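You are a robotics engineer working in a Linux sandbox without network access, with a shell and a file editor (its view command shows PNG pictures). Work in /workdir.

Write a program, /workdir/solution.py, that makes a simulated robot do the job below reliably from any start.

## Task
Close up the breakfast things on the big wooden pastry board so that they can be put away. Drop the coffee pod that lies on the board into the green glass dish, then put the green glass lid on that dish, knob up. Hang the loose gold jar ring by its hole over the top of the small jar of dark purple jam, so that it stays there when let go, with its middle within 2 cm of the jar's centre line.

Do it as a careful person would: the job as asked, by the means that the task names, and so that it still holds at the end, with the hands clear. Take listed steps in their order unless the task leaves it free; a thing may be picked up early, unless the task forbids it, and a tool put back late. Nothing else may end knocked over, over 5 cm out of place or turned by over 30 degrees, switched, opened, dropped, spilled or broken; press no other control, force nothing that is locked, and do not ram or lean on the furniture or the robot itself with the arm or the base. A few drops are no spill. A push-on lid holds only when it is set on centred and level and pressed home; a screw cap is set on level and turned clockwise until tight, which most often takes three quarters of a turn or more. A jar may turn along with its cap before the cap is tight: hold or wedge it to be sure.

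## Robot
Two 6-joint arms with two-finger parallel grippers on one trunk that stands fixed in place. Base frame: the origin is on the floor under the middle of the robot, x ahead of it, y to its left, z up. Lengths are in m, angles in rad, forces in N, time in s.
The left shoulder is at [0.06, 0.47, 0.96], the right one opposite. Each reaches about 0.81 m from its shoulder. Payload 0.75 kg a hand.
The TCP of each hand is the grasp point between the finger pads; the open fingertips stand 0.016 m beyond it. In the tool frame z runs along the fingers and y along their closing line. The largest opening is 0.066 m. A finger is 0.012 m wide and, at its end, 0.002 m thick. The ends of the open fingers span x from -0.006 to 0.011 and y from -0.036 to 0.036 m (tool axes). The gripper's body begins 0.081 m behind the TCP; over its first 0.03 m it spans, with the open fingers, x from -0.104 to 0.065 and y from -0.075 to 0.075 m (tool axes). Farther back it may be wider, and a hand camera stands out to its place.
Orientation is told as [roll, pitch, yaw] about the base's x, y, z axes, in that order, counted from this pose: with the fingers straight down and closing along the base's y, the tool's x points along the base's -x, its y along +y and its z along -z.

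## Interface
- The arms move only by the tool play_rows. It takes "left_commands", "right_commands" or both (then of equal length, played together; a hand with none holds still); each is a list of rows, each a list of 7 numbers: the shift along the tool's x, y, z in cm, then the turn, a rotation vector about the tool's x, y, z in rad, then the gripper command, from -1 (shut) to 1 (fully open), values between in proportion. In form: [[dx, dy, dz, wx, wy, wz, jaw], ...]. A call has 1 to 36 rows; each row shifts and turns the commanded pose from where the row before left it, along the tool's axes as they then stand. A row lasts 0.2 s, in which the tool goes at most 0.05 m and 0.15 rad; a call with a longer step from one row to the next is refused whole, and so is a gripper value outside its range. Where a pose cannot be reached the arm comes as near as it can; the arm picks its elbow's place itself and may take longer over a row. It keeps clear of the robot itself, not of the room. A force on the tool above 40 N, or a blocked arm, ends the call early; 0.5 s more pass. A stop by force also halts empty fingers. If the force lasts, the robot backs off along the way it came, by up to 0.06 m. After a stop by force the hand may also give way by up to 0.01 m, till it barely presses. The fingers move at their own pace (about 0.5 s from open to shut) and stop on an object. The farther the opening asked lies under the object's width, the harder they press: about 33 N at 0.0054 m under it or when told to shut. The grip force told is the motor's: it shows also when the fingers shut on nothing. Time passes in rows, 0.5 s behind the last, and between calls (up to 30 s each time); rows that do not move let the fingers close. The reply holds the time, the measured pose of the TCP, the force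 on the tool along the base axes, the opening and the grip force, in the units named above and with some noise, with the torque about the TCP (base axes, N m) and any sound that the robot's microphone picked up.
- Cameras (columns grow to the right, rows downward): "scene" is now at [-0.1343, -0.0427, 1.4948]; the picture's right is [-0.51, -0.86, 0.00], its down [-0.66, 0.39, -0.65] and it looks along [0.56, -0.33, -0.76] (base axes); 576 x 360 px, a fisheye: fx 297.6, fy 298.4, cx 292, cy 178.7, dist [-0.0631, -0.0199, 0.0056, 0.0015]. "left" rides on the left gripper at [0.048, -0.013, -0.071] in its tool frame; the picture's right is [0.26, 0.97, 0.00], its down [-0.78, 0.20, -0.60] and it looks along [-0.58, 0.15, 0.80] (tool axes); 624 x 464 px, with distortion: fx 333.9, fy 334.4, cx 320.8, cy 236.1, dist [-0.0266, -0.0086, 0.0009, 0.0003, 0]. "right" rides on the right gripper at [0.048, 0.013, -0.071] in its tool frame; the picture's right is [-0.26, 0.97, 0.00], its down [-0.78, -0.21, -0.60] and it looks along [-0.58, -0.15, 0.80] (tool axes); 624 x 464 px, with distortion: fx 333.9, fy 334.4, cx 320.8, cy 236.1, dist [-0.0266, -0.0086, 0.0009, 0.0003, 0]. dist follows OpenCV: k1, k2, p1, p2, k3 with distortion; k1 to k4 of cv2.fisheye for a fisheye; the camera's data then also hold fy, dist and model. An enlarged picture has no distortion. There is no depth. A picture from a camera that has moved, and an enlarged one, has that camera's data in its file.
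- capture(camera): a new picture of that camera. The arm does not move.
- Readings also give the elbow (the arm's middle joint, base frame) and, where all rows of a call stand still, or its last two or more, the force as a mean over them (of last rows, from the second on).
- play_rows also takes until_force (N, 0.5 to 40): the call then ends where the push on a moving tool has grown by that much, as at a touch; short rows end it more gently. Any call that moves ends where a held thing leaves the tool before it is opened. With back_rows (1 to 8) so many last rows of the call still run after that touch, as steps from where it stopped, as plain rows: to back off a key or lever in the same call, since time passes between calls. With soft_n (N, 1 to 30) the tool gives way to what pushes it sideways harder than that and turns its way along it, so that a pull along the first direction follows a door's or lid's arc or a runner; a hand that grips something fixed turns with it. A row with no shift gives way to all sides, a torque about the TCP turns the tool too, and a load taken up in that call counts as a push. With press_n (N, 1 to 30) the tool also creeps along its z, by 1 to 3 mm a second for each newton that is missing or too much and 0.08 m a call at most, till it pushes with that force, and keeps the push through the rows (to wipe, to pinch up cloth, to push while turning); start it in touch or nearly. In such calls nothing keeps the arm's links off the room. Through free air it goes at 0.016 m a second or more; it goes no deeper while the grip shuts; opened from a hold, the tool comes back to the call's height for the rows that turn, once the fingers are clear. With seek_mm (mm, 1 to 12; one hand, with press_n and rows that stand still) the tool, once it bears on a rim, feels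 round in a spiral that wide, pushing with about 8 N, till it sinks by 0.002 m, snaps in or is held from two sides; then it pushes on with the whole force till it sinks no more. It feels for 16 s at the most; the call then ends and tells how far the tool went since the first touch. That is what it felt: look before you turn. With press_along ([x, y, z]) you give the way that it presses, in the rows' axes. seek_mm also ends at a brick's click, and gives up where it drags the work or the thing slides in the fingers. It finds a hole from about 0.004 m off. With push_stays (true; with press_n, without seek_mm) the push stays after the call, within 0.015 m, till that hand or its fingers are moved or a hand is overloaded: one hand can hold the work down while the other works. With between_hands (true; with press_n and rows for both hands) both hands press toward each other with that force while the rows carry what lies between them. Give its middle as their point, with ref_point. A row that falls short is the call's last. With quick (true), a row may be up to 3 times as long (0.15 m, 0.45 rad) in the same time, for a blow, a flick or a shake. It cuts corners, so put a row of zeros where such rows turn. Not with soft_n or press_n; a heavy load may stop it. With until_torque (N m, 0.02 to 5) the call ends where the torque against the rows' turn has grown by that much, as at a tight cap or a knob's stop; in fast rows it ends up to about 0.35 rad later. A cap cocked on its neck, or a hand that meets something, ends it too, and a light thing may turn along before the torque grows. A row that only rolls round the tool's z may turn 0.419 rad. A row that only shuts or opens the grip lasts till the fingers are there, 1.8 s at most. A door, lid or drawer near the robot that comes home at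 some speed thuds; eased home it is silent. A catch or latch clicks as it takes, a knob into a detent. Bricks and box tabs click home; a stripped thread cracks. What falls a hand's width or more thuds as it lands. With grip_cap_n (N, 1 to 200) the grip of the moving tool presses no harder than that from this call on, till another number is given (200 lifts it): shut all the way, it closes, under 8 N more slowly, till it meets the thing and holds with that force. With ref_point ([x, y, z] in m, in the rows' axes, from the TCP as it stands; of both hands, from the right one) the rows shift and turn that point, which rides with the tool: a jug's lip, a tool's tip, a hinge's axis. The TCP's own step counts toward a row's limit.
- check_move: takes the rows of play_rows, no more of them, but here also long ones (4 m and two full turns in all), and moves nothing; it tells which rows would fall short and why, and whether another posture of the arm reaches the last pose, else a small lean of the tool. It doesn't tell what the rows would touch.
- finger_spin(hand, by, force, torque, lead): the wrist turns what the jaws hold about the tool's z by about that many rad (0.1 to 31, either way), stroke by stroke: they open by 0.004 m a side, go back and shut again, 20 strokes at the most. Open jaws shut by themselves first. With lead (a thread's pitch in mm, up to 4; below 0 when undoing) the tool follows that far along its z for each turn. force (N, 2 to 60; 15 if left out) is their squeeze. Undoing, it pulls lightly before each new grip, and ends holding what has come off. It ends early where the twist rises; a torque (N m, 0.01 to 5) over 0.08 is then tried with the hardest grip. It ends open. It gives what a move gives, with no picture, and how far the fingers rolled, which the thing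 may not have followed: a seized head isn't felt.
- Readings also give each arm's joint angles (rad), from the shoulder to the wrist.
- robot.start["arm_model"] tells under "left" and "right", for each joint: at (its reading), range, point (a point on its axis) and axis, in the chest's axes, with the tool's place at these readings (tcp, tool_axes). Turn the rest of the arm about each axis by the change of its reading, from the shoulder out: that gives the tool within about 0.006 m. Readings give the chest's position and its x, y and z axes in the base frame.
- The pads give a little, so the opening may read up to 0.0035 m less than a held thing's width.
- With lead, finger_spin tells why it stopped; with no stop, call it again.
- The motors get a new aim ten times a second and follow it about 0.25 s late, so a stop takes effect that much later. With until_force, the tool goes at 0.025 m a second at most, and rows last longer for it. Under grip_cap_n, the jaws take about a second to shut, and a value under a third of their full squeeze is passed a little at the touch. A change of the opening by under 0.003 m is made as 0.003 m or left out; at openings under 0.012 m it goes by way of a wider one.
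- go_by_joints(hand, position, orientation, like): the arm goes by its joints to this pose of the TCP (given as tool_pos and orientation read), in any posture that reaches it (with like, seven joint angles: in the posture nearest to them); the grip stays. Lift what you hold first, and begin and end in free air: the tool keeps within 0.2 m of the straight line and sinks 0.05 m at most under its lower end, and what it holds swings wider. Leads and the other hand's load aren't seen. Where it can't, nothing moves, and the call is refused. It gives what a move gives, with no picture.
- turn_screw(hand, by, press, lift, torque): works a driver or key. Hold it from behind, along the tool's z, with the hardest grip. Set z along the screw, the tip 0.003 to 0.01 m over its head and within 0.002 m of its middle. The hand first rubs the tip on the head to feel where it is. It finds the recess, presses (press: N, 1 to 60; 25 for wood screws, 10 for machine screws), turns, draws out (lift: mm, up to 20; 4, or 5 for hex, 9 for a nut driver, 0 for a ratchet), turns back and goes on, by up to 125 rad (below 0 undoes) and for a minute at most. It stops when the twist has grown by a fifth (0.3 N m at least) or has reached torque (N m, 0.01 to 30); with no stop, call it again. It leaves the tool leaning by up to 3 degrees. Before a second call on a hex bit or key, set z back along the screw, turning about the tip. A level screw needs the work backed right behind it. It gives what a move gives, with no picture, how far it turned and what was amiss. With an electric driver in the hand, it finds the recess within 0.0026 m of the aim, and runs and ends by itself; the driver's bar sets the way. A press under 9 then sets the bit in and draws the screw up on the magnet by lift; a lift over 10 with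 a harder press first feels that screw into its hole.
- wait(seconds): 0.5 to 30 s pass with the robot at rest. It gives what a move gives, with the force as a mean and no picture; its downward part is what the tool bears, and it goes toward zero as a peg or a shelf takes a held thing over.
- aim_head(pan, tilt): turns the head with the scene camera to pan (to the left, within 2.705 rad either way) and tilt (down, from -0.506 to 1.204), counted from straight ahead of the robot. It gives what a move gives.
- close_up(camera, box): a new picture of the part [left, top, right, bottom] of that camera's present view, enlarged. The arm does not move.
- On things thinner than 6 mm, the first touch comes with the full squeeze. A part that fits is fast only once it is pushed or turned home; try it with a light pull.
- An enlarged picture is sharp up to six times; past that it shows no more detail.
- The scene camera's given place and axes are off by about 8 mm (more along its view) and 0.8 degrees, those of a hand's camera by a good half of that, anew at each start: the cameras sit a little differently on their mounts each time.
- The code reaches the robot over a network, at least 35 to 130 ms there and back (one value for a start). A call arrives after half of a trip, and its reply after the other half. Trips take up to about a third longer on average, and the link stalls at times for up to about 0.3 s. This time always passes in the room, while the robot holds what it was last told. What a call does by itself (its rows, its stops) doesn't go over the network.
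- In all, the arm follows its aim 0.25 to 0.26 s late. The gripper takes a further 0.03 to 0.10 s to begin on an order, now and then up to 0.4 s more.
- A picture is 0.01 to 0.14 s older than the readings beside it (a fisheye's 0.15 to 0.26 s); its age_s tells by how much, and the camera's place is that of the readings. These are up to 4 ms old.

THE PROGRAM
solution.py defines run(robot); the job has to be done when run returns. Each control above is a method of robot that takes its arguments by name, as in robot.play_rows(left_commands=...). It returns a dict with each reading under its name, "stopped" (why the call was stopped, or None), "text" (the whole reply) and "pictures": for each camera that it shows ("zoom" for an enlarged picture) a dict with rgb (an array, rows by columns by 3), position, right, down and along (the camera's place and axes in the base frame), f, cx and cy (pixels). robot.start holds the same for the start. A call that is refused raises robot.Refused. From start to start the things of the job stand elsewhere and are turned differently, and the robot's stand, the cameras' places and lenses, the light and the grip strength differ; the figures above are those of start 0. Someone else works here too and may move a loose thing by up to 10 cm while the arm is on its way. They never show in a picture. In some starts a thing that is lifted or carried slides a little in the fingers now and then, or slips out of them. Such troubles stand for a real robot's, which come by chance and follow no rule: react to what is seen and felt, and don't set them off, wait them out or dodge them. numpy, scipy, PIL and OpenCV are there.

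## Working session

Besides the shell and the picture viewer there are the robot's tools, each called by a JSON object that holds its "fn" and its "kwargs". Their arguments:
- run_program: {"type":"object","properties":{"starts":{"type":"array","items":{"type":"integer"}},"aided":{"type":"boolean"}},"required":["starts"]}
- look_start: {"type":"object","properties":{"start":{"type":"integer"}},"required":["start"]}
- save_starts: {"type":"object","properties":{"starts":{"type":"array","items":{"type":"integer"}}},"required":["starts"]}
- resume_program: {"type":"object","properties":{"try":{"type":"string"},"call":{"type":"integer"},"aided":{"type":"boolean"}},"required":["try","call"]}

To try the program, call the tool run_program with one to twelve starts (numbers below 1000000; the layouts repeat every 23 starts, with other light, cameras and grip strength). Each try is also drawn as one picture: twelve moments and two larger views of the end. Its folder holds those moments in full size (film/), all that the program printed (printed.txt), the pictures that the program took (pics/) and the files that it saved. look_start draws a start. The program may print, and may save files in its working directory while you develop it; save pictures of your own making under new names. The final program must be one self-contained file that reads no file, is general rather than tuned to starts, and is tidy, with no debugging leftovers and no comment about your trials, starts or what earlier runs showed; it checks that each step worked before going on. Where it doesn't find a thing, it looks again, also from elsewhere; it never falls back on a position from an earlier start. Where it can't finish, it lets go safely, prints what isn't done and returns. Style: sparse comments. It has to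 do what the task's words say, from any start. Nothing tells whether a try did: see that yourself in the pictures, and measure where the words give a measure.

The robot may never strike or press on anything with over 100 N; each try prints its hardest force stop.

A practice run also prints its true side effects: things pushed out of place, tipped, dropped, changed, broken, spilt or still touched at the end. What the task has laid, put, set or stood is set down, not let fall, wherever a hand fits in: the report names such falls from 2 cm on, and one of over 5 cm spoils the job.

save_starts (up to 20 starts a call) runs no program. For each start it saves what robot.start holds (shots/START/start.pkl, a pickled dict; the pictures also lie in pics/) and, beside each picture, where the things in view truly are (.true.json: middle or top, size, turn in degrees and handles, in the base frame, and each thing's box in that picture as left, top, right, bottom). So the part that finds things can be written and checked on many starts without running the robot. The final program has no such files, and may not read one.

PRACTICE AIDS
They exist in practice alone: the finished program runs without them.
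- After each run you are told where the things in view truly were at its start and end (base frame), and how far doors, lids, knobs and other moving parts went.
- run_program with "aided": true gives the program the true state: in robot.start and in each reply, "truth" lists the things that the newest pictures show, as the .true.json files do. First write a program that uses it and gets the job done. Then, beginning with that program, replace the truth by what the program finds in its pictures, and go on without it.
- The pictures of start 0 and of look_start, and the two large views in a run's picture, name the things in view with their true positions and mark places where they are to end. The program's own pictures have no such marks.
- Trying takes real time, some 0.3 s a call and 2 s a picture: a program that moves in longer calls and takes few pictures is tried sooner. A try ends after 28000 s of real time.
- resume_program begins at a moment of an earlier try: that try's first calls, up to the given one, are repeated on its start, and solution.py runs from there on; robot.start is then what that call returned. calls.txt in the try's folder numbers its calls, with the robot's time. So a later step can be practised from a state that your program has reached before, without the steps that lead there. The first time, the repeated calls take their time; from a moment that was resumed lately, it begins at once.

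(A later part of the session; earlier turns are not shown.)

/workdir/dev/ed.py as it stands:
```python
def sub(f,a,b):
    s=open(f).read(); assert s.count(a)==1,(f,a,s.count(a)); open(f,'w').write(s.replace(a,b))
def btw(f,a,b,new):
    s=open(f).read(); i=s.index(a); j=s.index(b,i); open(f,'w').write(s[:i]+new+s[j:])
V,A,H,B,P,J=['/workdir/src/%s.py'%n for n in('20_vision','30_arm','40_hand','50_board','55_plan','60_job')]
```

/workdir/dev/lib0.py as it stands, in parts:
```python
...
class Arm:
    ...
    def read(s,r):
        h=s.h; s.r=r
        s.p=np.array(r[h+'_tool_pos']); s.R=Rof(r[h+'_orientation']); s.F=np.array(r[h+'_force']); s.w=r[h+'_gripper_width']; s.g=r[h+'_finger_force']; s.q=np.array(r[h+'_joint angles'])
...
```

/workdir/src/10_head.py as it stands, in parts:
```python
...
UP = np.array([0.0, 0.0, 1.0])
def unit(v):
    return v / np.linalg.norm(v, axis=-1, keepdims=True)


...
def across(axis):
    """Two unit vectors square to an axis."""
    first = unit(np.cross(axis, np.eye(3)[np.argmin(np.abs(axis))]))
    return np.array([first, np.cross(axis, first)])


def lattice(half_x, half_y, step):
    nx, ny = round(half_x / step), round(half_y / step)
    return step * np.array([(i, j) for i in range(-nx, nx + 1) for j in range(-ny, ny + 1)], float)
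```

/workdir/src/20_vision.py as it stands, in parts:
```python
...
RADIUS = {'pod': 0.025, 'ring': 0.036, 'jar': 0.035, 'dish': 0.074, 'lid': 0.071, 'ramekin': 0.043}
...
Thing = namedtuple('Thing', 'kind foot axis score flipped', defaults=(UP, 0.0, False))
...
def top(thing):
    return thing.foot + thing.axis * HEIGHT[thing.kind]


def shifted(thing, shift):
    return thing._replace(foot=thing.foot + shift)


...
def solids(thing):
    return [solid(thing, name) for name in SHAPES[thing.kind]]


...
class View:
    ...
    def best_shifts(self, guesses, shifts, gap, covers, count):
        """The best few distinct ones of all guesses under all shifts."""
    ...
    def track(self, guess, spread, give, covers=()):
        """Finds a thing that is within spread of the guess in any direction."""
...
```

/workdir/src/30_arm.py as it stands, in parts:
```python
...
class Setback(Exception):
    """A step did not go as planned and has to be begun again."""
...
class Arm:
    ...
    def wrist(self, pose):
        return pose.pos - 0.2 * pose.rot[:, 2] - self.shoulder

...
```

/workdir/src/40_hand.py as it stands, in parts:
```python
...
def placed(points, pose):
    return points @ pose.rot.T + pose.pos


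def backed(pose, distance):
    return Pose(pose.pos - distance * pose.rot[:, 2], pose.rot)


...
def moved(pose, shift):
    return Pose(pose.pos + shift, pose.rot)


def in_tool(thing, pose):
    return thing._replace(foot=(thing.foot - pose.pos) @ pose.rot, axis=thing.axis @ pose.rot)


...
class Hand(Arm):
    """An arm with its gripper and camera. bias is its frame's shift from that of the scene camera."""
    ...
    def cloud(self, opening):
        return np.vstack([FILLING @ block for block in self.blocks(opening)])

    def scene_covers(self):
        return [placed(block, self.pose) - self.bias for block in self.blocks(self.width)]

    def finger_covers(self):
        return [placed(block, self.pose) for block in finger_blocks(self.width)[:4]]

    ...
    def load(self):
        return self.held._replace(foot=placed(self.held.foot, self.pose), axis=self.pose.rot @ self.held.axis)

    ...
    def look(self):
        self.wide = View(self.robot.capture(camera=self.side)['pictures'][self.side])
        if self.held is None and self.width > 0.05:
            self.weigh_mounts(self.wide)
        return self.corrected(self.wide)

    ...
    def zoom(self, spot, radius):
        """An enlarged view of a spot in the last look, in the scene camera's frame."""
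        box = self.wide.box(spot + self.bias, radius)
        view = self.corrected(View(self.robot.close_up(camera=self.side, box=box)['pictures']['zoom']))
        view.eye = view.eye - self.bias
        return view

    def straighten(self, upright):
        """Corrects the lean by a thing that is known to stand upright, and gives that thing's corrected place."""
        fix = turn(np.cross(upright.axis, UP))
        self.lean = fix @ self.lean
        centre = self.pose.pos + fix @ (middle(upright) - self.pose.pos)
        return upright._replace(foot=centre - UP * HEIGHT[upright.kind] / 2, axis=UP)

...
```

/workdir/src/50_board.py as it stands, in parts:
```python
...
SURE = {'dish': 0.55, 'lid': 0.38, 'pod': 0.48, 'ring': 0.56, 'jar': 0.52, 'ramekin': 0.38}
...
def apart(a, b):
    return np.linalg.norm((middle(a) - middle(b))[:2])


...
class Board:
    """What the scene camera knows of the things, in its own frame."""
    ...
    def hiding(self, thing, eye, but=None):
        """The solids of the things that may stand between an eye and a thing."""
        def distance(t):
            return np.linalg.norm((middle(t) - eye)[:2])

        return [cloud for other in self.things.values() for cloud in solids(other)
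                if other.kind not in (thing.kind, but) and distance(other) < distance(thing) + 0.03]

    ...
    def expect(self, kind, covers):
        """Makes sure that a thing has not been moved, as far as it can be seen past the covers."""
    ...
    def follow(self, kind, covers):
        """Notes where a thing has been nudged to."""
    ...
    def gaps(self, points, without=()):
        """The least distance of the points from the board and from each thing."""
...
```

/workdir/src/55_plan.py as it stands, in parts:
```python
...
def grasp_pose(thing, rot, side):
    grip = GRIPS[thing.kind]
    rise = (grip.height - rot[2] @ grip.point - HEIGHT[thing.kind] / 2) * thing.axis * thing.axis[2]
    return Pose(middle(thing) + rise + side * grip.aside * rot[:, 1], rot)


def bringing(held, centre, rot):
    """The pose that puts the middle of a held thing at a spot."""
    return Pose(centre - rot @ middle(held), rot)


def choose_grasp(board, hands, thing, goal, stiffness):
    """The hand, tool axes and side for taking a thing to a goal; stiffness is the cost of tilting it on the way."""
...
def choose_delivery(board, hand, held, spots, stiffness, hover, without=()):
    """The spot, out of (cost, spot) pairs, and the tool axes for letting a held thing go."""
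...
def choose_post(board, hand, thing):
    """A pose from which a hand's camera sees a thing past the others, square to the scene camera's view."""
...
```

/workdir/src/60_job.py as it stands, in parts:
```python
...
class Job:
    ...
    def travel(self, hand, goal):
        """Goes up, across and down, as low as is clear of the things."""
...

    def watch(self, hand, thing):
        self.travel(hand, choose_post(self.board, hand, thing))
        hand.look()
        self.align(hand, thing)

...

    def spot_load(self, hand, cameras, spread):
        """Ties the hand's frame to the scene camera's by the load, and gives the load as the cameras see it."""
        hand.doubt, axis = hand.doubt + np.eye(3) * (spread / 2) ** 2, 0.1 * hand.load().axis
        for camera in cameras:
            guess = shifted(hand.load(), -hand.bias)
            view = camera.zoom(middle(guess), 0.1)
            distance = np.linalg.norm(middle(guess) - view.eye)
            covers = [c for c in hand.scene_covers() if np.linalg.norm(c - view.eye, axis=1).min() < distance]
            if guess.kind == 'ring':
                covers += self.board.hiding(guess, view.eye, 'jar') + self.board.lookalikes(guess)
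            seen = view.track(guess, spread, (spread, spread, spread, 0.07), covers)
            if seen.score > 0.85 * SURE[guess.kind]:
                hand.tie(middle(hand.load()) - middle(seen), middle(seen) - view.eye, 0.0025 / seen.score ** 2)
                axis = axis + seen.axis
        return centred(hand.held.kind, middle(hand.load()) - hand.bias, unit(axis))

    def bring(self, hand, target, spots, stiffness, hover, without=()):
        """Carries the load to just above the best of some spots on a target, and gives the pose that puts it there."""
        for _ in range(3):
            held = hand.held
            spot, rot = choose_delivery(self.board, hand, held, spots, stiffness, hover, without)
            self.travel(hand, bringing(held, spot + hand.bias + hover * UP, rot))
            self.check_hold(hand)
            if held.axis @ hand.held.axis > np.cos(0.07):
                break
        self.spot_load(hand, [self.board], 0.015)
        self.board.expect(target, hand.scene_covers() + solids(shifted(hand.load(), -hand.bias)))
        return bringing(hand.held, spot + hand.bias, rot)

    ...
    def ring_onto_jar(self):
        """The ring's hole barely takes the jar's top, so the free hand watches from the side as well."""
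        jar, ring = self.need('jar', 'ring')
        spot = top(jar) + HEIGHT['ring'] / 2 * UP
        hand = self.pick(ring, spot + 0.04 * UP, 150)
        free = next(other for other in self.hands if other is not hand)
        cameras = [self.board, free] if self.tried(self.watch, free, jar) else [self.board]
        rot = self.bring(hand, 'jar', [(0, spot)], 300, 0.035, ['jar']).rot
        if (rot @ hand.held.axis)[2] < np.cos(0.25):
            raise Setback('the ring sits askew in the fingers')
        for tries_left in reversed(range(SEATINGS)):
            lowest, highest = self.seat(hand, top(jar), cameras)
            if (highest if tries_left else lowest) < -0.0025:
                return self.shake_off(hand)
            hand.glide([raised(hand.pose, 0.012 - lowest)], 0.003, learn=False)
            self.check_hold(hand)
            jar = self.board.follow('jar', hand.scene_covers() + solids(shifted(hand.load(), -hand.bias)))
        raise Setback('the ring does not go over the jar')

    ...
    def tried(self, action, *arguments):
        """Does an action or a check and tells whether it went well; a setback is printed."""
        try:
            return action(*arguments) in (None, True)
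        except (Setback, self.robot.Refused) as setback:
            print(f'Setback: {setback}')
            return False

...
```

```bash
cd /workdir; cat src/50_board.py src/55_plan.py; cat dev/dbg.py; cat dev/t_full.py; cat /tmp/feas.py
```

```text
WORKSPACE = np.array([0.52, 0.0, 0.93])
RESTING = (0.02, 0.02, 0.0002, 0.005)
SHOULDER = 0.062
HEAD_AIMS = [(0.0, 0.75), (0.3, 0.6), (-0.3, 0.9)]
SURE = {'dish': 0.55, 'lid': 0.38, 'pod': 0.48, 'ring': 0.56, 'jar': 0.52, 'ramekin': 0.38}

# What the gripper keeps clear of: tubes (inner radius, outer radius, top) in mm.
TUBES = {
    'dish': [(62, 74, 66), (50, 74, 30), (-99, 74, 10)],
    'lid': [(-99, 71, 16), (-99, 66, 32), (-99, 53, 45), (-99, 33, 53), (-99, 14, 98)],
    'pod': [(-99, 25, 46)],
    'jar': [(-99, 35, 72), (-99, 31, 92)],
    'ring': [(29, 36, 16)],
    'ramekin': [(-99, 43, 46)],
}


def apart(a, b):
    return np.linalg.norm((middle(a) - middle(b))[:2])


def freedom(thing):
    """How far the fit of a thing at rest may go from the guess."""
    return RESTING if abs(thing.axis[2]) > 0.999 else (0.02, 0.02, 0.001, 0.1)


def convincing(view, thing, covers=()):
    """Whether a fit is good enough; a jar also has to be dark below its band, which a ring is not."""
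    if thing.kind == 'jar':
        edges = outline(thing, view.eye, covers)
        jam = Edges(*(e[edges.points[:, 2] < thing.foot[2] + 0.06] for e in edges))
        if len(jam.points) > 12 and np.tanh(view.contrasts(jam, np.zeros((1, 3)), 0.007) @ DARK).mean() < 0.35:
            return False
    return thing.score > SURE[thing.kind]


class Board:
    """What the scene camera knows of the things, in its own frame."""

    def __init__(self, robot):
        self.robot = robot
        self.things = {}
        self.level = WORKSPACE[2]
        self.wide = None

    def aim(self, pan, tilt):
        self.robot.aim_head(pan=pan, tilt=tilt)
        self.robot.wait(seconds=0.5)
        self.wide = View(self.robot.capture(camera='scene')['pictures']['scene'])

    def zoom(self, spot, radius):
        return View(self.robot.close_up(camera='scene', box=self.wide.box(spot, radius))['pictures']['zoom'])

    def candidates(self, view, guess, give):
        """Likely places of a thing, best first, leaving out those where another thing is known to be."""
        others = [t for t in self.things.values() if t.kind != guess.kind]
        found = [view.refine(c, give, self.hiding(c, view.eye)) for c in view.search_level(guess, (0.24, 0.4), count=5)]
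        free = [f for f in found if all(apart(f, t) > 0.55 * (RADIUS[f.kind] + RADIUS[t.kind]) for t in others)]
        return sorted(free, key=lambda f: -f.score)

    def survey(self):
        """Finds the things on the board, and its height from their sizes in the pictures."""
        views = {}
        overview = self.zoom(WORKSPACE, 0.4)
        for kind in SHAPES:
            if kind in self.things:
                continue
            for guess in self.candidates(overview, Thing(kind, WORKSPACE), (0.02, 0.02, 0.01, 0.005))[:3]:
                views[kind] = self.zoom(middle(guess), 0.1)
                thing = views[kind].track(guess, 0.01, (0.03, 0.03, 0.03, 0.005))
                if convincing(views[kind], thing):
                    self.things[kind] = thing
                    break
        heights = [t.foot[2] for t in self.things.values() if t.kind != 'dish']
        self.level = np.median(heights or [self.level])
        for kind in views.keys() & self.things.keys():
            ray = self.things[kind].foot - views[kind].eye
            foot = views[kind].eye + ray * (self.level - views[kind].eye[2]) / ray[2]
            self.things[kind] = views[kind].refine(Thing(kind, foot), RESTING)

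    def hiding(self, thing, eye, but=None):
        """The solids of the things that may stand between an eye and a thing."""
        def distance(t):
            return np.linalg.norm((middle(t) - eye)[:2])

        return [cloud for other in self.things.values() for cloud in solids(other)
                if other.kind not in (thing.kind, but) and distance(other) < distance(thing) + 0.03]

    def examine(self, guess, camera):
        """The convincing fits of a thing at rest near a guess."""
        view = camera.zoom(middle(guess), 0.1)
        covers = [cover + 0.1 * (cover - cover.mean(0)) for cover in self.hiding(guess, view.eye)]
        ways = (False, True) if guess.kind == 'ring' else (False,)
        fits = [view.refine(guess._replace(flipped=way), freedom(guess), covers) for way in ways]
        return [fit for fit in fits if convincing(view, fit, covers)]

    def search(self, view, kind):
        """Likely places of a thing anywhere on the board, in any way that it can lie."""
        lying = [unit(np.append(a, 0.16)) for a in CIRCLE[::4]]
        centre = np.append(WORKSPACE[:2], self.level + HEIGHT[kind] / 2)
        guesses = [centred(kind, centre, axis) for axis in [UP] + ([-UP] + lying if kind == 'pod' else [])]
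        return sorted((f for g in guesses for f in self.candidates(view, g, freedom(g))), key=lambda f: -f.score)

    def find(self, kind, camera):
        """Looks for a thing where it was, then all over the board."""
        fits = self.examine(self.things[kind], camera) if kind in self.things else []
        if not fits:
            guesses = self.search(camera.zoom(WORKSPACE, 0.4), kind)[:4]
            fits = [fit for guess in guesses for fit in self.examine(guess, camera)]
        if fits:
            self.things[kind] = max(fits, key=lambda fit: fit.score - 0.05 * fit.flipped)
        return bool(fits)

    def expect(self, kind, covers):
        """Makes sure that a thing has not been moved, as far as it can be seen past the covers."""
        thing = self.things[kind]
        covers = covers + self.hiding(thing, self.wide.eye)
        if len(outline(thing, self.wide.eye, covers).points) > 32:
            seen = self.zoom(middle(thing), 0.1).refine(thing, freedom(thing), covers)
            if seen.score < 0.33 or apart(seen, thing) > 0.005:
                raise Setback(f'the {kind} has been moved')

    def follow(self, kind, covers):
        """Notes where a thing has been nudged to."""
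        thing = self.things[kind]
        view = self.zoom(middle(thing), 0.1)
        covers = covers + self.hiding(thing, view.eye, 'ring')
        seen = view.refine(view.search_level(thing, (0, 0), covers, 1)[0], RESTING, covers)
        if seen.score > 0.8 * SURE[kind]:
            self.things[kind] = seen._replace(axis=thing.axis)
        return self.things[kind]

    def lookalikes(self, thing, bias=0):
        """The solids against which a thing's outline does not show."""
        return [solid(self.things['jar'], 'band') + bias] if thing.kind == 'ring' else []

    def pod_share(self, dish):
        """The share of the dish's opening that is both redder and paler than its green glass."""
        disc = np.pad(np.linspace(0.05, 1, 15)[:, None, None] ** 0.5 * 0.06 * CIRCLE, ((0, 0), (0, 0), (0, 1)))
        colours = self.zoom(middle(dish), 0.1).sample(dish.foot + HEIGHT['dish'] * UP + disc, 0.003)
        excess = (colours - np.median(colours, axis=(0, 1))) @ np.transpose([[-1, 0, 1], [-1, 1, 0]])
        return np.mean(excess.min(-1) > 0.5)

    def lid_over(self, dish):
        """The lid as it lies on the dish, or None."""
        guess = Thing('lid', dish.foot + HEIGHT['dish'] * UP)
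        view, covers = self.zoom(middle(guess), 0.1), solids(dish)
        lid = view.refine(view.search_level(guess, (0, 0), covers, 1)[0], (*RESTING[:3], 0.01), covers)
        return lid if lid.score > SURE['lid'] else None

    def ring_over(self, jar):
        """The ring on the jar, or None. It lies on the jar's shoulder, or hangs aslant from the jar's top."""
        view, covers = self.zoom(top(jar), 0.1), [solid(jar, 'band')]
        leans = [np.append(lean, 0) for lean in lattice(0.7, 0.7, 0.175) if np.linalg.norm(lean) < 0.8]
        hanging = [centred('ring', top(jar) + 0.006 * UP + 0.013 * (lean - np.linalg.norm(lean) * UP),
                           turn(np.cross(UP, lean)) @ UP) for lean in leans]
        shifts = lattice(0.004, 0.004, 0.002) @ across(unit(top(jar) - view.eye))
        fits = [view.refine(view.best_shifts(guesses, shifts, 0.002, covers, 1)[0], (0.002, 0.002, 0.002, 0.05),
                            covers, (3, 2, 2)) for guesses in (hanging, [Thing('ring', jar.foot + SHOULDER * UP)])]
        ring = max(fits, key=lambda fit: fit.score)
        return ring if ring.score > 0.45 else None

    def gaps(self, points, without=()):
        """The least distance of the points from the board and from each thing."""
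        gaps = {'board': points[:, 2].min() - self.level}
        for kind, thing in self.things.items():
            if kind not in without:
                inner, outer, height = np.array(TUBES[kind]).T[..., None] / 1000
                radial = np.hypot(*(points[:, :2] - middle(thing)[:2]).T)
                beside = np.maximum(radial - outer, inner - radial)
                above = points[:, 2] - middle(thing)[2] + HEIGHT[kind] / 2 - height
                corner = (beside > 0) & (above > 0)
                gaps[kind] = np.where(corner, np.hypot(beside, above), np.maximum(beside, above)).min()
        return gaps


REACH = 0.575
TILTS = np.radians(np.arange(25, 77, 3))
SWERVES = np.arange(-8, 9) * 0.12

# A point of the fingers, its height above a thing's foot and shift aside, the openings, and what a good hold is.
Grip = namedtuple('Grip', 'point height aside opening release force widths')
GRIPS = {
    'pod': Grip((0, 0, 0), 0.034, 0.0, OPEN, 0.058, 12, (0.034, 0.056)),
    'lid': Grip((0, 0, 0), 0.074, 0.0, OPEN, 0.05, 200, (0.014, 0.030)),
    'ring': Grip((0.008, 0, 0.016), 0.007, 0.032, 0.028, 0.028, 200, (0.0008, 0.010)),
}


def cheapest(options, extra, purpose):
    """The option with the least sum of its own cost and the extra cost, which is dear to work out."""
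    best, choice = np.inf, None
    for cost, option in sorted(options, key=lambda o: o[0]):
        if cost >= best:
            break
        total = cost + extra(option)
        if total < best:
            best, choice = total, option
    if choice is None:
        raise Setback(f'there is no room to {purpose}')
    return choice


def crowding(gap, least, ample):
    return np.inf if gap < least else 6 * max(0, (ample - gap) / (ample - least)) ** 2


def hidden_share(thing, eye, covers):
    return 1 - len(outline(thing, eye, covers).points) / len(outline(thing, eye).points)


def bearing(start, spot):
    return np.arctan2(spot[1] - start[1], spot[0] - start[0])


def stances(hand, spot):
    """Tool axes from which a hand can work at a spot, each with its tilt and a cost for turning aside."""
    straight = bearing(hand.shoulder, spot)
    return [(tilt, 1.5 * swerve ** 2, facing(tilt, straight + swerve)) for tilt in TILTS for swerve in SWERVES]


def strain(hand, pose):
    """Cost of a pose near the end of the arm's reach or with a nearly straight wrist."""
    wrist = hand.wrist(moved(pose, hand.bias))
    distance = np.linalg.norm(wrist)
    if not 0.25 < distance < 0.6:
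        return np.inf
    forearm = turn(unit(np.cross(UP, wrist)) * np.arccos(distance / 0.606)) @ wrist / distance
    bend = np.arccos(forearm @ pose.rot[:, 2])
    stretch = max(0, (distance - 0.545) / 0.025) ** 2 + max(0, (distance - REACH) / 0.003) ** 2
    return stretch + 30 * max(0, 0.45 - bend) ** 2


def within_reach(hand, pose):
    wrist = hand.wrist(pose)
    excess = np.hypot(*wrist[:2]) - np.sqrt(max(REACH ** 2 - wrist[2] ** 2, 0))
    return Pose(pose.pos - max(excess, 0) * unit(wrist * [1, 1, 0]), pose.rot)


def ahead(rot):
    return unit(rot[:, 2] * [1, 1, 0])


def grasp_pose(thing, rot, side):
    grip = GRIPS[thing.kind]
    rise = (grip.height - rot[2] @ grip.point - HEIGHT[thing.kind] / 2) * thing.axis * thing.axis[2]
    return Pose(middle(thing) + rise + side * grip.aside * rot[:, 1], rot)


def bringing(held, centre, rot):
    """The pose that puts the middle of a held thing at a spot."""
    return Pose(centre - rot @ middle(held), rot)


def choose_grasp(board, hands, thing, goal, stiffness):
    """The hand, tool axes and side for taking a thing to a goal; stiffness is the cost of tilting it on the way."""
    grip, options = GRIPS[thing.kind], []
    for hand in hands:
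        for side in (1, -1) if grip.aside else (1,):
            onward = dict.fromkeys(TILTS, np.inf)
            for tilt, cost, rot in stances(hand, goal):
                there = grasp_pose(centred(thing.kind, goal, UP), rot, side)
                onward[tilt] = min(onward[tilt], cost + strain(hand, there))
            for tilt, cost, rot in stances(hand, thing.foot):
                cost += strain(hand, raised(grasp_pose(thing, rot, side), 0.015)) + 8 * (tilt - 0.6) ** 2
                cost += min(c + stiffness * (t - tilt) ** 2 for t, c in onward.items())
                cost += 30 * (thing.axis @ rot[:, 1] * (thing.axis @ np.cross(UP, rot[:, 1]))) ** 2
                options.append((cost + (side * hand.shoulder[1] < 0 < grip.aside), (hand, rot, side)))

    def closeness(option):
        hand, rot, side = option
        pose, cloud = grasp_pose(thing, rot, side), hand.cloud(grip.opening)
        gaps = board.gaps(np.vstack([placed(cloud, backed(pose, d)) for d in (0, 0.02, 0.045, 0.075)]))
        own = min(gaps.pop('board'), gaps.pop(thing.kind))
        return crowding(own, 0.0, 0.004) + crowding(min(gaps.values(), default=1), 0.002, 0.018)

    return cheapest(options, closeness, f'take the {thing.kind}')


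def choose_delivery(board, hand, held, spots, stiffness, hover, without=()):
    """The spot, out of (cost, spot) pairs, and the tool axes for letting a held thing go."""
    options = []
    for _, cost, rot in stances(hand, spots[0][1]):
        cost += stiffness * np.sum((rot @ held.axis - UP) ** 2)
        options += [(cost + price + strain(hand, raised(bringing(held, spot, rot), 0.01)), (spot, rot))
                    for price, spot in spots]
    cloud = hand.cloud(GRIPS[held.kind].release)

    def closeness(option):
        pose = bringing(held, *option)
        cost = crowding(min(board.gaps(placed(cloud, pose), without).values()), 0.004, 0.012)
        if cost < np.inf:
            load = centred(held.kind, option[0] + hover * UP, pose.rot @ held.axis)
            covers = [placed(block, raised(pose, hover)) for block in hand.blocks(GRIPS[held.kind].widths[0])]
            cost += 10 * hidden_share(load, board.wide.eye, covers) ** 2
        return cost

    spot, rot = cheapest(options, closeness, f'let go of the {held.kind}')
    if stiffness > 50:
        lean, side = np.cross(rot @ held.axis, UP), np.cross(UP, ahead(rot))
        rot = turn(lean @ ahead(rot) * ahead(rot) + np.clip(lean @ side, -0.027, 0.027) * side) @ rot
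    return spot, rot


def choose_post(board, hand, thing):
    """A pose from which a hand's camera sees a thing past the others, square to the scene camera's view."""
    options, spot, cloud = [], top(thing), hand.cloud(OPEN)
    for x, y in lattice(0.21, 0.06, 0.03) + [spot[0] - 0.06, spot[1] + 0.34 * np.sign(hand.shoulder[1])]:
        for z in (1.11, 1.14, 1.17):
            pose = Pose(np.array([x, y, z]), facing(0.8, bearing((x, y), spot)))
            slant = unit(spot - pose.pos) @ unit(spot - board.wide.eye)
            options.append((strain(hand, pose) + 4 * slant ** 2, pose))

    def hindrance(pose):
        eye = placed(hand.blocks(OPEN)[-1].mean(0), pose)
        covers = [cover + margin for cover in board.hiding(thing, eye) for margin in ([0.01, 0, 0], [-0.01, 0, 0])]
        gap = min(board.gaps(placed(cloud, pose)).values())
        return 10 * hidden_share(Thing('ring', spot - 0.01 * UP), eye, covers) + crowding(gap, 0.02, 0.04)

    return cheapest(options, hindrance, f'watch the {thing.kind}')

np.set_printoptions(precision=1,suppress=True,linewidth=200)
NAMES={'pod':'coffee pod','ring':'jar ring','jar':'preserve jar','dish':'candy dish','lid':'candy dish lid'}
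TR={}; REC=[]; NCALL=[0]
class Spy:
    def __init__(s,r): s._r=r; s.start=r.start; s.Refused=r.Refused
    def __getattr__(s,n):
        f=getattr(s._r,n)
        def g(**kw):
            NCALL[0]+=1; r=f(**kw)
            for t in r.get('truth') or []: TR[t['name']]=t
            for sd in('left','right'):
                if sd+'_commands' in kw and np.linalg.norm(r[sd+'_force'])>28: print('      F',NCALL[0],sd,r[sd+'_force'],r[sd+'_tool_pos'],r[sd+'_orientation'],r[sd+'_joint angles'])
            if r.get('stopped'): print('  !!',NCALL[0],n,r['stopped'][:90])
            return r
        return g
def tr(k):
    t=TR.get(NAMES.get(k)); return None if t is None else np.array(t['centre'])
def desc(t): return f"{t.kind} mid={middle(t)*1000} ax={t.axis[:2]*57.3} sc={t.score:.2f}"+('' if tr(t.kind) is None else f" err={(middle(t)-tr(t.kind))*1000} ttilt={TR[NAMES[t.kind]]['tilt']}")
def ang(R): return np.array([np.arccos(-R[2,2]),np.arctan2(R[1,2],R[0,2])])*57.3
_track=View.track
def track(self,guess,spread,give,covers=()):
    t=_track(self,guess,spread,give,covers)
    REC.append(dict(rgb=self.rgb,pic={k:v for k,v in self.__dict__.items() if k not in('layers','rgb')},guess=tuple(guess),found=tuple(t),covers=list(covers),spread=spread,give=give,truth=TR.get(NAMES.get(t.kind))))
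    if VERB: print('   ',len(REC)-1,'hand ' if self.dist is not None else 'scene',desc(t),'d',(middle(t)-middle(guess))*1000)
    return t
View.track=track; VERB=True
def dump():
    import pickle; pickle.dump(REC,open('rec.pkl','wb'))
import sys
_run=run
def wrap(cls,name,after):
    f=getattr(cls,name)
    def g(self,*a,**k):
        r=f(self,*a,**k); after(self,r,*a); return r
    setattr(cls,name,g)
def instrument(out):
    S={}
    def say(*a):
        for f in (out,sys.stdout): print(*a,file=f)
    lg=Job.let_go; pk=Job.pick; tri=Job.tried; ex=Board.expect
    def let_go(self,hand):
        k=hand.held.kind; to={'pod':'dish','lid':'dish','ring':'jar'}[k]
        if TR:
            self.board.zoom(middle(hand.load())-hand.bias,0.1); S[k]=f"{k} {ang(hand.pose.rot).round()} {((tr(k)-tr(to))*1000).round()} {TR[NAMES[k]]['tilt']}"
        print('LETGO',NCALL[0],k,S.get(k),hand.width); lg(self,hand)
    def pick(self,thing,*a):
        print('PICK',thing.kind,NCALL[0]); hand=pk(self,thing,*a); print('  w',hand.side,ang(hand.pose.rot),hand.width,'held',middle(hand.held)*1000,'bias',hand.bias*1000,'lean',rotvec(hand.lean)*57.3); return hand
    def tried(self,action,*args):
        def a():
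            try: return action(*args)
            except (Setback,self.robot.Refused) as e: print('SB',NCALL[0],str(e)[:110],file=out); raise
        return tri(self,a)
    Job.let_go=let_go; Job.pick=pick; Job.tried=tried
    def res(k,to,extra):
        if k!='ring': return
        s=f"{S.pop(k,k)} -> {((tr(k)-tr(to))*1000).round()} {TR[NAMES[k]]['tilt']}" if TR else k
        print(s,'|',extra)
    wrap(Board,'pod_share',lambda s,r,d: res('pod','dish',f'{r:.2f}'))
    def rel(r,d): return r and f"{((middle(r)-middle(d))*1000).round()} {np.arccos(r.axis[2])*57.3:.0f} {r.score:.2f}"
    wrap(Board,'lid_over',lambda s,r,d: res('lid','dish',rel(r,d)))
    wrap(Board,'ring_over',lambda s,r,d: say('END',TR and f"{((tr('ring')-tr('jar'))*1000).round()} {TR['jar ring']['tilt']}",'|',rel(r,d)))
    def sl(s,r,h,c,sp):
        if h.held.kind=='ring' and TR and sp<0.006:
            e=(r.foot-top(s.board.things['jar']))*1000; t=(tr('ring')-tr('jar'))*1000-[2,1,54]
            print('%d,%d,%d|%d e %.0f,%.0f,%.1f|%.0f'%(*t.round(),TR['jar ring']['tilt'],*e,np.arccos(r.axis[2])*57.3),end='  ',file=out)
    wrap(Job,'spot_load',sl); wrap(Job,'seat',lambda s,r,h,*a: print(r*1000,'w%.1f el%.2f'%(h.width*1000,h.joints[2]),file=out))
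    def ch(s,r,h):
        if h.held.kind=='ring': print('o%.1f'%(1000*h.overhang()),end=' ',file=out)
    wrap(Job,'check_hold',ch)
    def fd(s,r,k,cam):
        if k=='ring' and (not r or cam is not s or s.things[k].flipped or s.things[k].axis[2]<0.99):
            t=s.things.get(k); print('FIND',getattr(cam,'side','scene'),r and f"{((middle(t)-middle(s.things['jar']))*1000).round()} {np.arccos(t.axis[2])*57.3:.0f} {t.flipped} {t.score:.2f}",tr(k) is not None and f"{((tr(k)-tr('jar'))*1000).round()} {TR['jar ring']['tilt']}",file=out)
    wrap(Board,'find',fd)
    def sv(s,r):
        global VERB; VERB=True
        for t in s.things.values(): print(desc(t))
    wrap(Board,'survey',sv)
    def expect(self,kind,covers):
        th=self.things[kind]; rf=View.refine; n=len(outline(th,self.wide.eye,covers).points)
        def refine(v,*a,**k):
            r=rf(v,*a,**k); print('   expect',n,desc(r),(middle(r)-middle(th))*1000); return r
        View.refine=refine
        try: ex(self,kind,covers)
        finally: View.refine=rf
    Board.expect=expect
    trc=Arm.trace
    def trace(s,p,stride,learn,fine):
        j=s.joints; trc(s,p,stride,learn,fine)
        if s.held and s.held.kind=='ring': print('     glide',NCALL[0],difference(p[-1],s.pose)[:3]*1000,'dj',(s.joints-j)[1:5]*1000,'lead',s.present_lead()[1:5]*1000,'L',s.leads(s.pose)[:,1:3].T.ravel()*1000,'el %.2f'%s.joints[2])
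    Arm.trace=trace
    zm=Board.zoom
    def zoom(self,spot,radius):
        v=zm(self,spot,radius); ZOOMS.append(dict(call=NCALL[0],rgb=v.rgb,pic={k:x for k,x in v.__dict__.items() if k not in('layers','rgb')},things={k:tuple(t) for k,t in self.things.items()},level=self.level,truth=dict(TR))); return v
    Board.zoom=zoom
ZOOMS=[]
def run(robot):
    global VERB
    out=sys.stdout; sys.stdout=open('log.txt','w'); VERB=False
    instrument(out)
    try: _run(Spy(robot))
    finally:
        dump(); sys.stdout.close(); sys.stdout=out; print(open('log.txt').read().splitlines()[-1])
exec(open('/workdir/dev/lib.py').read())
class R: start=pickle.load(open('/workdir/shots/0/start.pkl','rb'))
hands=[Hand(R,'left'),Hand(R,'right')]
try: L=pickle.load(open('/tmp/land.pkl','rb'))
except:
    L=[]
    for f in sorted(glob.glob('runs/066*/drops.pkl')):
        for r in pickle.load(open(f,'rb')):
            if not 10<r['truth']['jar ring']['tilt']<170: continue
            b=Board(None); b.things={k:Thing(*t) for k,t in r['things'].items() if k not in('ring','pod')}; b.level=r['level']
            v=recview(r['over']); near=recview(r['near'])
            class C:
                def zoom(s,spot,rad): return near if rad<0.2 and np.linalg.norm(spot-r['c'])<0.06 else v
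            if b.find('ring',C()): L.append((f[-11],{k:tuple(t) for k,t in b.things.items()},b.level))
    pickle.dump(L,open('/tmp/land.pkl','wb'))
for n,T,lev in L:
    b=Board(None); b.things={k:Thing(*t) for k,t in T.items()}; b.level=lev; ring=b.things['ring']
    print(n,(middle(ring)-b.things['jar'].foot)*1000,ring.axis.round(2)*100)
    for op in (0.036,0.028):
      for h in hands[:1]:
        res=[]; cloud=h.cloud(op)
        for t in np.radians(np.arange(10,77,6)):
          for sw in SWERVES:
            rot=facing(t,bearing(h.shoulder,ring.foot)+sw); p=grasp_pose(ring,rot,1)
            lw=abs(ring.axis@np.cross(UP,rot[:,1]))
            if strain(h,raised(p,0.015))>10 or lw>0.4: continue
            g=b.gaps(np.vstack([placed(cloud, backed(p, d)) for d in (0, 0.02, 0.045, 0.075)]))
            res.append((min(v for k,v in g.items() if k!='ring'),np.degrees(t),sw,lw,{k[0]:round(v*1000) for k,v in g.items() if v<0.01}))
        print('   ',op,h.side,['%.0f t%.0f s%.2f l%.2f %s'%(r[0]*1000,*r[1:]) for r in sorted(res,key=lambda r:-r[0])[:1]])
```

```bash
cd /workdir; ls runs | tail -12; d=$(ls -d runs/068*start15*); cat $d/printed.txt | head -30; grep -n -E "PICK|LETGO|Setback|  w |expect" $d/log.txt | cut -c1-220 | head -40
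```

```text
067_start2
067_start5
067_start6
067_start8
068_start0
068_start10
068_start12
068_start14
068_start15
068_start17
068_start19
068_start8
o8.9 SB 126 the jar cannot be seen from the side
o9.1 SB 134 the jar has been moved
END [-135.   85.  -38.] 0 | None
SB 177 the ring is not where it was
END [-146.  111.  -38.] 0 | None
o7.5 SB 226 there is no room to let go of the ring
END [-148.  107.  -38.] 0 | None
o11.1 SB 277 there is no room to let go of the ring
END [-134.  120.  -38.] 0 | None
o5.4 SB 332 there is no room to let go of the ring
END [-138.  127.  -38.] 0 | None
o5.7 SB 396 there is no room to let go of the ring
END [-136.  129.  -38.] 0 | None
Not done: ring onto jar
7:PICK pod 22
8:   expect 33 pod mid=[494.5 133.1 951.4] ax=[0.2 0. ] sc=0.68 err=[-8.5 -1.9 -4.6] ttilt=0 [ 0.1  0.  -0. ]
13:  w left [ 52.1 -17.6] 0.0457 held [9.  1.3 7.3] bias [14.5 13.   3.1] lean [ 1.7 -1.8  0. ]
17:   expect 57 dish mid=[517.2 -87.  962.4] ax=[ 0.1 -0. ] sc=0.78 err=[-5.8 -2.  -4.6] ttilt=0 [ 0.3 -0.2 -0. ]
19:LETGO 51 pod pod [ 61. -65.] [ 3.  9. 32.] 11 0.0457
21:PICK lid 67
22:   expect 98 lid mid=[ 518.3 -237.8  978.4] ax=[-0.  -0.1] sc=0.58 err=[-4.7 -2.8 -4.6] ttilt=0 [-0.   0.1 -0. ]
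27:  w right [38.3 27.2] 0.0243 held [15.9 -0.8 19.2] bias [5.3 2.5 7.6] lean [-1.2  0.3 -0. ]
31:   expect 48 dish mid=[517.3 -86.7 962.4] ax=[0.2 0. ] sc=0.80 err=[-5.7 -1.7 -4.6] ttilt=0 [0.3 0.1 0. ]
33:LETGO 94 lid lid [40. 60.] [ 1.  0. 82.] 0 0.0243
34:PICK ring 103
35:   expect 69 ring mid=[495.   38.2 937.4] ax=[0.1 0.1] sc=0.70 err=[-10.   -1.8  -4.6] ttilt=0 [-0.  -0.1  0. ]
41:  w left [ 54.5 -24.4] 0.0015 held [ 11.4 -30.9  12.4] bias [18.3 12.   2.8] lean [ 1.8 -2.2  0. ]
43:Setback: the jar cannot be seen from the side
53:   expect 88 jar mid=[594.9  29.2 975.4] ax=[0.4 0.1] sc=0.04 err=[-40.1  72.2  -4.6] ttilt=0 [5.  0.3 0. ]
54:Setback: the jar has been moved
63:LETGO 143 ring ring [ 55. -25.] [-135.   85.  -38.] 1 0.0015
65:PICK ring 165
68:Setback: the ring is not where it was
70:PICK ring 195
71:   expect 36 ring mid=[479.8  64.7 937.4] ax=[0.1 0. ] sc=0.47 err=[-10.2  -2.3  -4.6] ttilt=0 [-0.5 -0.6 -0. ]
77:  w right [58.2 38.2] 0.006 held [  7.  -34.7  11.3] bias [7.8 2.7 4.5] lean [-0.8 -0.5 -0. ]
80:Setback: there is no room to let go of the ring
89:LETGO 239 ring ring [58. 39.] [-148.  107.  -34.] 7 0.0057
91:PICK ring 252
92:   expect 36 ring mid=[479.1  61.7 937.4] ax=[0.  0.1] sc=0.63 err=[-9.9 -1.3 -4.6] ttilt=0 [-0.3 -0.3  0. ]
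98:  w right [59.2 38.1] 0.0015 held [  7.5 -32.7  21.6] bias [7.7 2.5 4.4] lean [-0.7 -0.5 -0. ]
101:Setback: there is no room to let go of the ring
110:LETGO 290 ring ring [60. 38.] [-135.  119.  -33.] 8 0.0015
112:PICK ring 303
113:   expect 54 ring mid=[491.9  73.3 937.4] ax=[0.  0.1] sc=0.61 err=[-11.1  -2.7  -4.6] ttilt=0 [-0.4 -0.3  0. ]
119:  w right [57.2 45. ] 0.0018 held [  9.3 -32.    9.1] bias [9.3 2.6 5.9] lean [-0.9 -0.1 -0. ]
122:Setback: there is no room to let go of the ring
136:LETGO 349 ring ring [59. 45.] [-138.  128.  -35.] 5 0.0015
138:PICK ring 368
139:   expect 58 ring mid=[492.5  78.6 937.4] ax=[0.1 0.1] sc=0.57 err=[-11.5  -2.4  -4.6] ttilt=0 [-0.7 -0.3  0. ]
145:  w right [57.5 45.3] 0.0015 held [  9.8 -32.4   8.5] bias [8.5 2.7 6.5] lean [-0.9 -0.3 -0. ]
148:Setback: there is no room to let go of the ring
158:LETGO 408 ring ring [58. 45.] [-136.  129.  -37.] 1 0.0015
```

```bash
cd /workdir; cat dev/lib.py; d=$(ls -d runs/068*start15*); grep -n "" $d/log.txt | sed -n '1,8p;36,75p' | grep -v glide | cut -c1-200
```

```text
import sys,glob,json,pickle
from PIL import Image
exec(''.join(open(f).read() for f in sorted(glob.glob('/workdir/src/*.py'))))
np.set_printoptions(precision=1,suppress=True,linewidth=200)
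def picview(path):
    d=json.load(open(path+'.json')); d['rgb']=np.array(Image.open(path+'.png').convert('RGB')); return View(d)
def recview(z):
    v=View.__new__(View); v.__dict__.update(z['pic']); v.rgb=z['rgb']; v.layers={}; return v
def desc(t): return f"{t.kind} foot={t.foot*1000} ax={t.axis[:2]*57.3} sc={t.score:.2f}"
1:dish mid=[516.9 -86.8 962.4] ax=[0.1 0. ] sc=0.82 err=[-6.1 -1.8 -4.6] ttilt=0
2:lid mid=[ 518.5 -237.9  978.4] ax=[-0. -0.] sc=0.62 err=[-4.5 -2.9 -4.6] ttilt=0
3:pod mid=[494.4 133.1 951.4] ax=[0.1 0. ] sc=0.84 err=[-8.6 -1.9 -4.6] ttilt=0
4:ring mid=[495.   38.2 937.4] ax=[0. 0.] sc=0.76 err=[-10.   -1.8  -4.6] ttilt=0
5:jar mid=[590.   28.9 975.4] ax=[0.1 0. ] sc=0.73 err=[-8.  -1.1 -4.6] ttilt=0
6:ramekin mid=[583.8 143.9 952.4] ax=[0.1 0.1] sc=0.63
7:PICK pod 22
8:   expect 33 pod mid=[494.5 133.1 951.4] ax=[0.2 0. ] sc=0.68 err=[-8.5 -1.9 -4.6] ttilt=0 [ 0.1  0.  -0. ]
36:    18 hand  ring mid=[514.   51.7 940.4] ax=[ 0.3 -0. ] sc=0.80 err=[ 9.  11.7 -1.6] ttilt=0 d [0.1 8.3 6.2]
37:    19 hand  ring mid=[513.   50.8 940.3] ax=[ 0. -0.] sc=0.82 err=[ 8.  10.8 -1.7] ttilt=0 d [-1.2 -0.8 -0.3]
38:    20 hand  ring mid=[513.3  49.5 940.1] ax=[0.1 0.1] sc=0.85 err=[ 8.3  9.5 -1.9] ttilt=0 d [ 0.2 -1.2 -0.2]
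40:    21 hand  ring mid=[508.2  57.7 957.5] ax=[-2.7  2.4] sc=0.70 err=[ 7.2  9.7 -3.5] ttilt=0 d [ 4.4 -1.   0.1]
41:  w left [ 54.5 -24.4] 0.0015 held [ 11.4 -30.9  12.4] bias [18.3 12.   2.8] lean [ 1.8 -2.2  0. ]
42:    22 scene jar mid=[589.7  29.8 976. ] ax=[0.1 0.9] sc=0.30 err=[-45.3  72.8  -4. ] ttilt=0 d [-0.1  0.9  0.6]
43:Setback: the jar cannot be seen from the side
44:      F 127 left [-26.6, 16.7, -11.1] [0.6171, 0.0755, 1.0822] [-0.044, -0.918, -0.642] [0.592, 0.642, 0.0, 0.799, 0.12, 0.789, -0.117]
47:      F 129 left [30.2, -19.3, 8.9] [0.6127, 0.0737, 1.0881] [-0.047, -0.928, -0.663] [0.592, 0.625, 0.0, 0.815, 0.15, 0.784, -0.15]
51:    23 hand  ring mid=[ 598.3   49.4 1066.3] ax=[-2.1  1.3] sc=0.69 err=[ 1.3  5.4 -3.7] ttilt=2 d [-0.5 -0.1 -0.3]
52:    24 scene ring mid=[ 584.8   38.7 1063.7] ax=[-2.3 -2.8] sc=0.54 err=[-12.2  -5.3  -6.3] ttilt=2 d [4.8 1.3 0.2]
53:   expect 88 jar mid=[594.9  29.2 975.4] ax=[0.4 0.1] sc=0.04 err=[-40.1  72.2  -4.6] ttilt=0 [5.  0.3 0. ]
54:Setback: the jar has been moved
63:LETGO 143 ring ring [ 55. -25.] [-135.   85.  -38.] 1 0.0015
64:END [-135.   85.  -38.] 0 | None
65:PICK ring 165
66:    25 hand  ring mid=[496.4  42.4 938.5] ax=[1.4 0.9] sc=0.85 err=[-3.6  0.4 -3.5] ttilt=0 d [-36.4   9.7   8.9]
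67:    26 hand  ring mid=[494.9  54.  947.2] ax=[0. 0.] sc=0.34 err=[-11.1 -28.    5.2] ttilt=0 d [-2.6 10.9  7.8]
68:Setback: the ring is not where it was
69:END [-146.  111.  -38.] 0 | None
70:PICK ring 195
71:   expect 36 ring mid=[479.8  64.7 937.4] ax=[0.1 0. ] sc=0.47 err=[-10.2  -2.3  -4.6] ttilt=0 [-0.5 -0.6 -0. ]
72:    27 hand  ring mid=[488.   69.6 942.4] ax=[-0.5 -0.4] sc=0.81 err=[-2.   2.6  0.4] ttilt=0 d [-0.9  1.6  3.4]
73:    28 hand  ring mid=[487.5  68.7 942.1] ax=[ 0.  -0.1] sc=0.80 err=[-2.5  1.7  0.1] ttilt=0 d [-0.  -0.5  0.3]
74:    29 hand  ring mid=[488.8  67.7 941.9] ax=[-0. -0.] sc=0.83 err=[-1.2  0.7 -0.1] ttilt=0 d [ 1.2 -1.  -0.2]
```

```bash
cd /workdir; cp -r src bak/src_068; cat > /tmp/e1.py <<'EOF'
exec(open('/workdir/dev/ed.py').read())
btw(J,'    def watch(self','    def spot_load','''    def take_post(self, hand, thing):
        self.travel(hand, choose_post(self.board, hand, thing))
        hand.look()

    def align(self, hand, thing):
        """Ties the hand's frame to the top of a thing that it has looked at from afar."""
        view, before = hand.zoom(top(thing), 0.16), (hand.bias, hand.lean)
        covers = self.board.hiding(thing, view.eye)
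        shifts = lattice(0.05, 0.05, 0.002) @ across(unit(top(thing) - view.eye))
        hand.bias = hand.bias + view.best_shifts([thing], shifts, 0.003, covers, 1)[0].foot - thing.foot
        for _ in range(2):
            seen = hand.zoom(top(thing), 0.1).track(thing, 0.006, (0.015, 0.015, 0.015, 0.04), covers)
            if seen.score < 0.85 * SURE[thing.kind]:
                hand.bias, hand.lean = before
                raise Setback(f'the {thing.kind} cannot be seen from the side')
            hand.bias = top(hand.straighten(shifted(seen, hand.bias))) - top(thing)

''')
sub(J,'''        cameras = [self.board, free] if self.tried(self.watch, free, jar) else [self.board]
''','''        posted = self.tried(self.take_post, free, jar)
        self.board.expect('jar', hand.laden_covers())
        cameras = [self.board, free] if posted and self.tried(self.align, free, jar) else [self.board]
''')
sub(J,"self.board.expect(target, hand.scene_covers() + solids(shifted(hand.load(), -hand.bias)))","self.board.expect(target, hand.laden_covers())")
sub(J,"self.board.follow('jar', hand.scene_covers() + solids(shifted(hand.load(), -hand.bias)))","self.board.follow('jar', hand.laden_covers())")
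sub(H,'''    def finger_covers(self):''','''    def laden_covers(self):
        return self.scene_covers() + solids(shifted(self.load(), -self.bias))

    def finger_covers(self):''')
EOF
python3 /tmp/e1.py
cat > /tmp/grid.py <<'EOF'
exec(open('/workdir/dev/lib.py').read())
class R: start=pickle.load(open('/workdir/shots/0/start.pkl','rb'))
hands=[Hand(R,'left'),Hand(R,'right')]
hands[0].bias=np.array([0.012,0.006,0.003]); hands[1].bias=np.array([0.006,0.002,0.006])
lev=0.9294
base={'dish':(0.517,-0.087),'ring':(0.495,0.038),'jar':(0.590,0.029),'ramekin':(0.584,0.144)}
class W: eye=np.array([-0.12,0.0,1.50])
def board(dj):
    b=Board(None); b.level=lev; b.wide=W
    b.things={k:Thing(k,np.array([*v,lev])) for k,v in base.items()}
    b.things['lid']=Thing('lid',np.array([*base['dish'],lev+0.066]))
    b.things[MOVE]=shifted(b.things[MOVE],[*dj,0]); return b
MOVE=sys.argv[1]
def job(dj):
    b=board(dj); jar=b.things['jar']; ring=b.things['ring']; m=b.things[MOVE]
    if np.linalg.norm(dj)>0.101 or any(apart(m,t)<RADIUS[MOVE]+RADIUS[k]+0.003 for k,t in b.things.items() if k not in(MOVE,'lid')): return None
    spot=top(jar)+0.008*UP
    try:
        hand,rot,side=choose_grasp(b,hands,ring,spot+0.04*UP,150)
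    except Setback as e: return f'{dj*1000} {e}'
    p=grasp_pose(ring,rot,side); cloud=hand.cloud(0.028)
    g=b.gaps(np.vstack([placed(cloud, backed(p, d)) for d in (0, 0.02, 0.045, 0.075)]),['ring']); g.pop('board')
    s=f'{dj*1000} {hand.side[0]} t{np.degrees(np.arccos(-rot[2,2])):.0f} h{np.degrees(np.arctan2(rot[1,2],rot[0,2])):.0f} s{side} gap {min(g.values())*1000:.0f}'
    held=in_tool(ring,p)
    try:
        sp,r=choose_delivery(b,hand,held,[(0,spot)],300,0.035,['jar'])
        q=bringing(held,sp,r)
        s+=f' -> t{np.degrees(np.arccos(-r[2,2])):.0f} h{np.degrees(np.arctan2(r[1,2],r[0,2])):.0f} lean {np.degrees(np.arccos((r@held.axis)[2])):.0f} w {np.linalg.norm(hand.wrist(moved(q,hand.bias))):.3f}'
    except Setback as e: s+=' '+str(e)
    return s
from multiprocessing import Pool
with Pool(8) as p:
    for s in p.map(job,list(lattice(0.09,0.09,0.03))):
        if s: print(s)
EOF
time python3 /tmp/grid.py jar
```

```text
[  0. -30.] l t58 h-17 s1 gap 46 -> t59 h-42 lean 1 w 0.575
[0. 0.] l t55 h-24 s1 gap 42 -> t55 h-40 lean 0 w 0.570
[ 0. 30.] l t55 h-24 s1 gap 30 -> t55 h-45 lean 0 w 0.559
[ 30. -60.] r t58 h22 s1 gap 16 there is no room to let go of the ring
[ 30. -30.] l t58 h-17 s1 gap 46 -> t65 h-33 lean 7 w 0.577
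[30.  0.] l t58 h-17 s1 gap 46 -> t59 h-31 lean 1 w 0.575
[30. 30.] l t58 h-17 s1 gap 46 -> t58 h-36 lean 0 w 0.567
[ 60. -60.] r t58 h22 s1 gap 16 there is no room to let go of the ring
[ 60. -30.] l t58 h-65 s-1 gap 35 -> t74 h-52 lean 16 w 0.580
[60.  0.] l t58 h-17 s1 gap 46 -> t65 h-30 lean 7 w 0.582
[60. 30.] l t58 h-17 s1 gap 46 -> t62 h-35 lean 4 w 0.577
[60. 60.] l t58 h-17 s1 gap 46 -> t59 h-33 lean 1 w 0.570
[ 90. -30.] there is no room to take the ring
[90.  0.] l t58 h-65 s-1 gap 35 -> t74 h-42 lean 16 w 0.585
[90. 30.] l t58 h-17 s1 gap 46 -> t68 h-27 lean 10 w 0.582
real	0m2.256s
user	0m4.071s
sys	0m0.081s
```

```bash
cd /workdir; ls runs | wc -l; ls runs/068_start15; grep -l "jar has been moved" runs/*/printed.txt; for k in pod lid ring dish jar; do echo $k $(grep -l -E "the $k (has been moved|is not where)" runs/0[4-6]*/printed.txt | wc -l); done; ls -d runs/0[4-6]* | wc -l
```

```text
220
calls.txt
film
film.png
log.txt
pics
printed.txt
rec.pkl
solution.py
runs/022_start19/printed.txt
runs/058_start11/printed.txt
runs/065_start109/printed.txt
runs/066_start4/printed.txt
runs/068_start15/printed.txt
pod 0
lid 20
ring 2
dish 0
jar 4
142
```

```bash
cd /workdir; for d in runs/022_start19 runs/058_start11 runs/066_start4; do echo $d; grep -E "jar mid" $d/log.txt | cut -c1-130 | sed -n '1,5p'; tail -2 $d/printed.txt | cut -c1-200; done; cat runs/065_start109/printed.txt
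```

```text
runs/022_start19
jar mid=[660.4  42.  977.2] ax=[-0.1  0. ] sc=0.73 err=[ 10.4 -12.   -2.8] ttilt=0
   expect 113 jar mid=[660.1  41.8 977.2] ax=[-0.1  0. ] sc=0.74 err=[ 10.1 -12.2  -2.8] ttilt=0 [-0.  0.  0.]
    16 hand  jar mid=[654.5  56.5 979.4] ax=[ 0.5 -1. ] sc=0.88 err=[ 4.5  2.5 -0.6] ttilt=0 d [ 0.6 -6.3 -2.1]
   expect 82 jar mid=[657.9  39.1 977.2] ax=[-0.1  0. ] sc=0.07 err=[-20.1  28.1  -2.8] ttilt=0 [-2.3 -2.7 -0. ]
ring [56.  8.] [-111.   56.  -38.] 0 -> [-111.   56.  -38.] 0 | [ -4. -11.  49.] 34 0.32
Done.
runs/058_start11
jar mid=[567.   81.  999.2] ax=[-0. -0.] sc=0.74 err=[-17.    1.   19.2] ttilt=0
    23 scene jar mid=[566.6  81.4 997.2] ax=[0.8 0.4] sc=0.33 err=[-78.4  78.4  17.2] ttilt=0 d [-0.4  0.3 -2. ]
   expect 91 jar mid=[576.8  78.4 999.2] ax=[-0.  -0.1] sc=0.03 err=[-68.2  75.4  19.2] ttilt=0 [ 9.7 -2.7  0. ]
END [-153.   86.  -38.] 0 | [  2. -11.  38.] 45 0.04 / [-0.  4. 24.] 0 0.02
Not done: ring onto jar
runs/066_start4
lid [ 4.  1. 82.] 6; [  81. -169.    8.] 0; [-71.  -5.   8.] 0; the jar has been moved; [  59. -107.    8.] 0; unconfirmed 
Setback: the jar cannot be seen from the side
Setback: the jar has been moved
Done.
```

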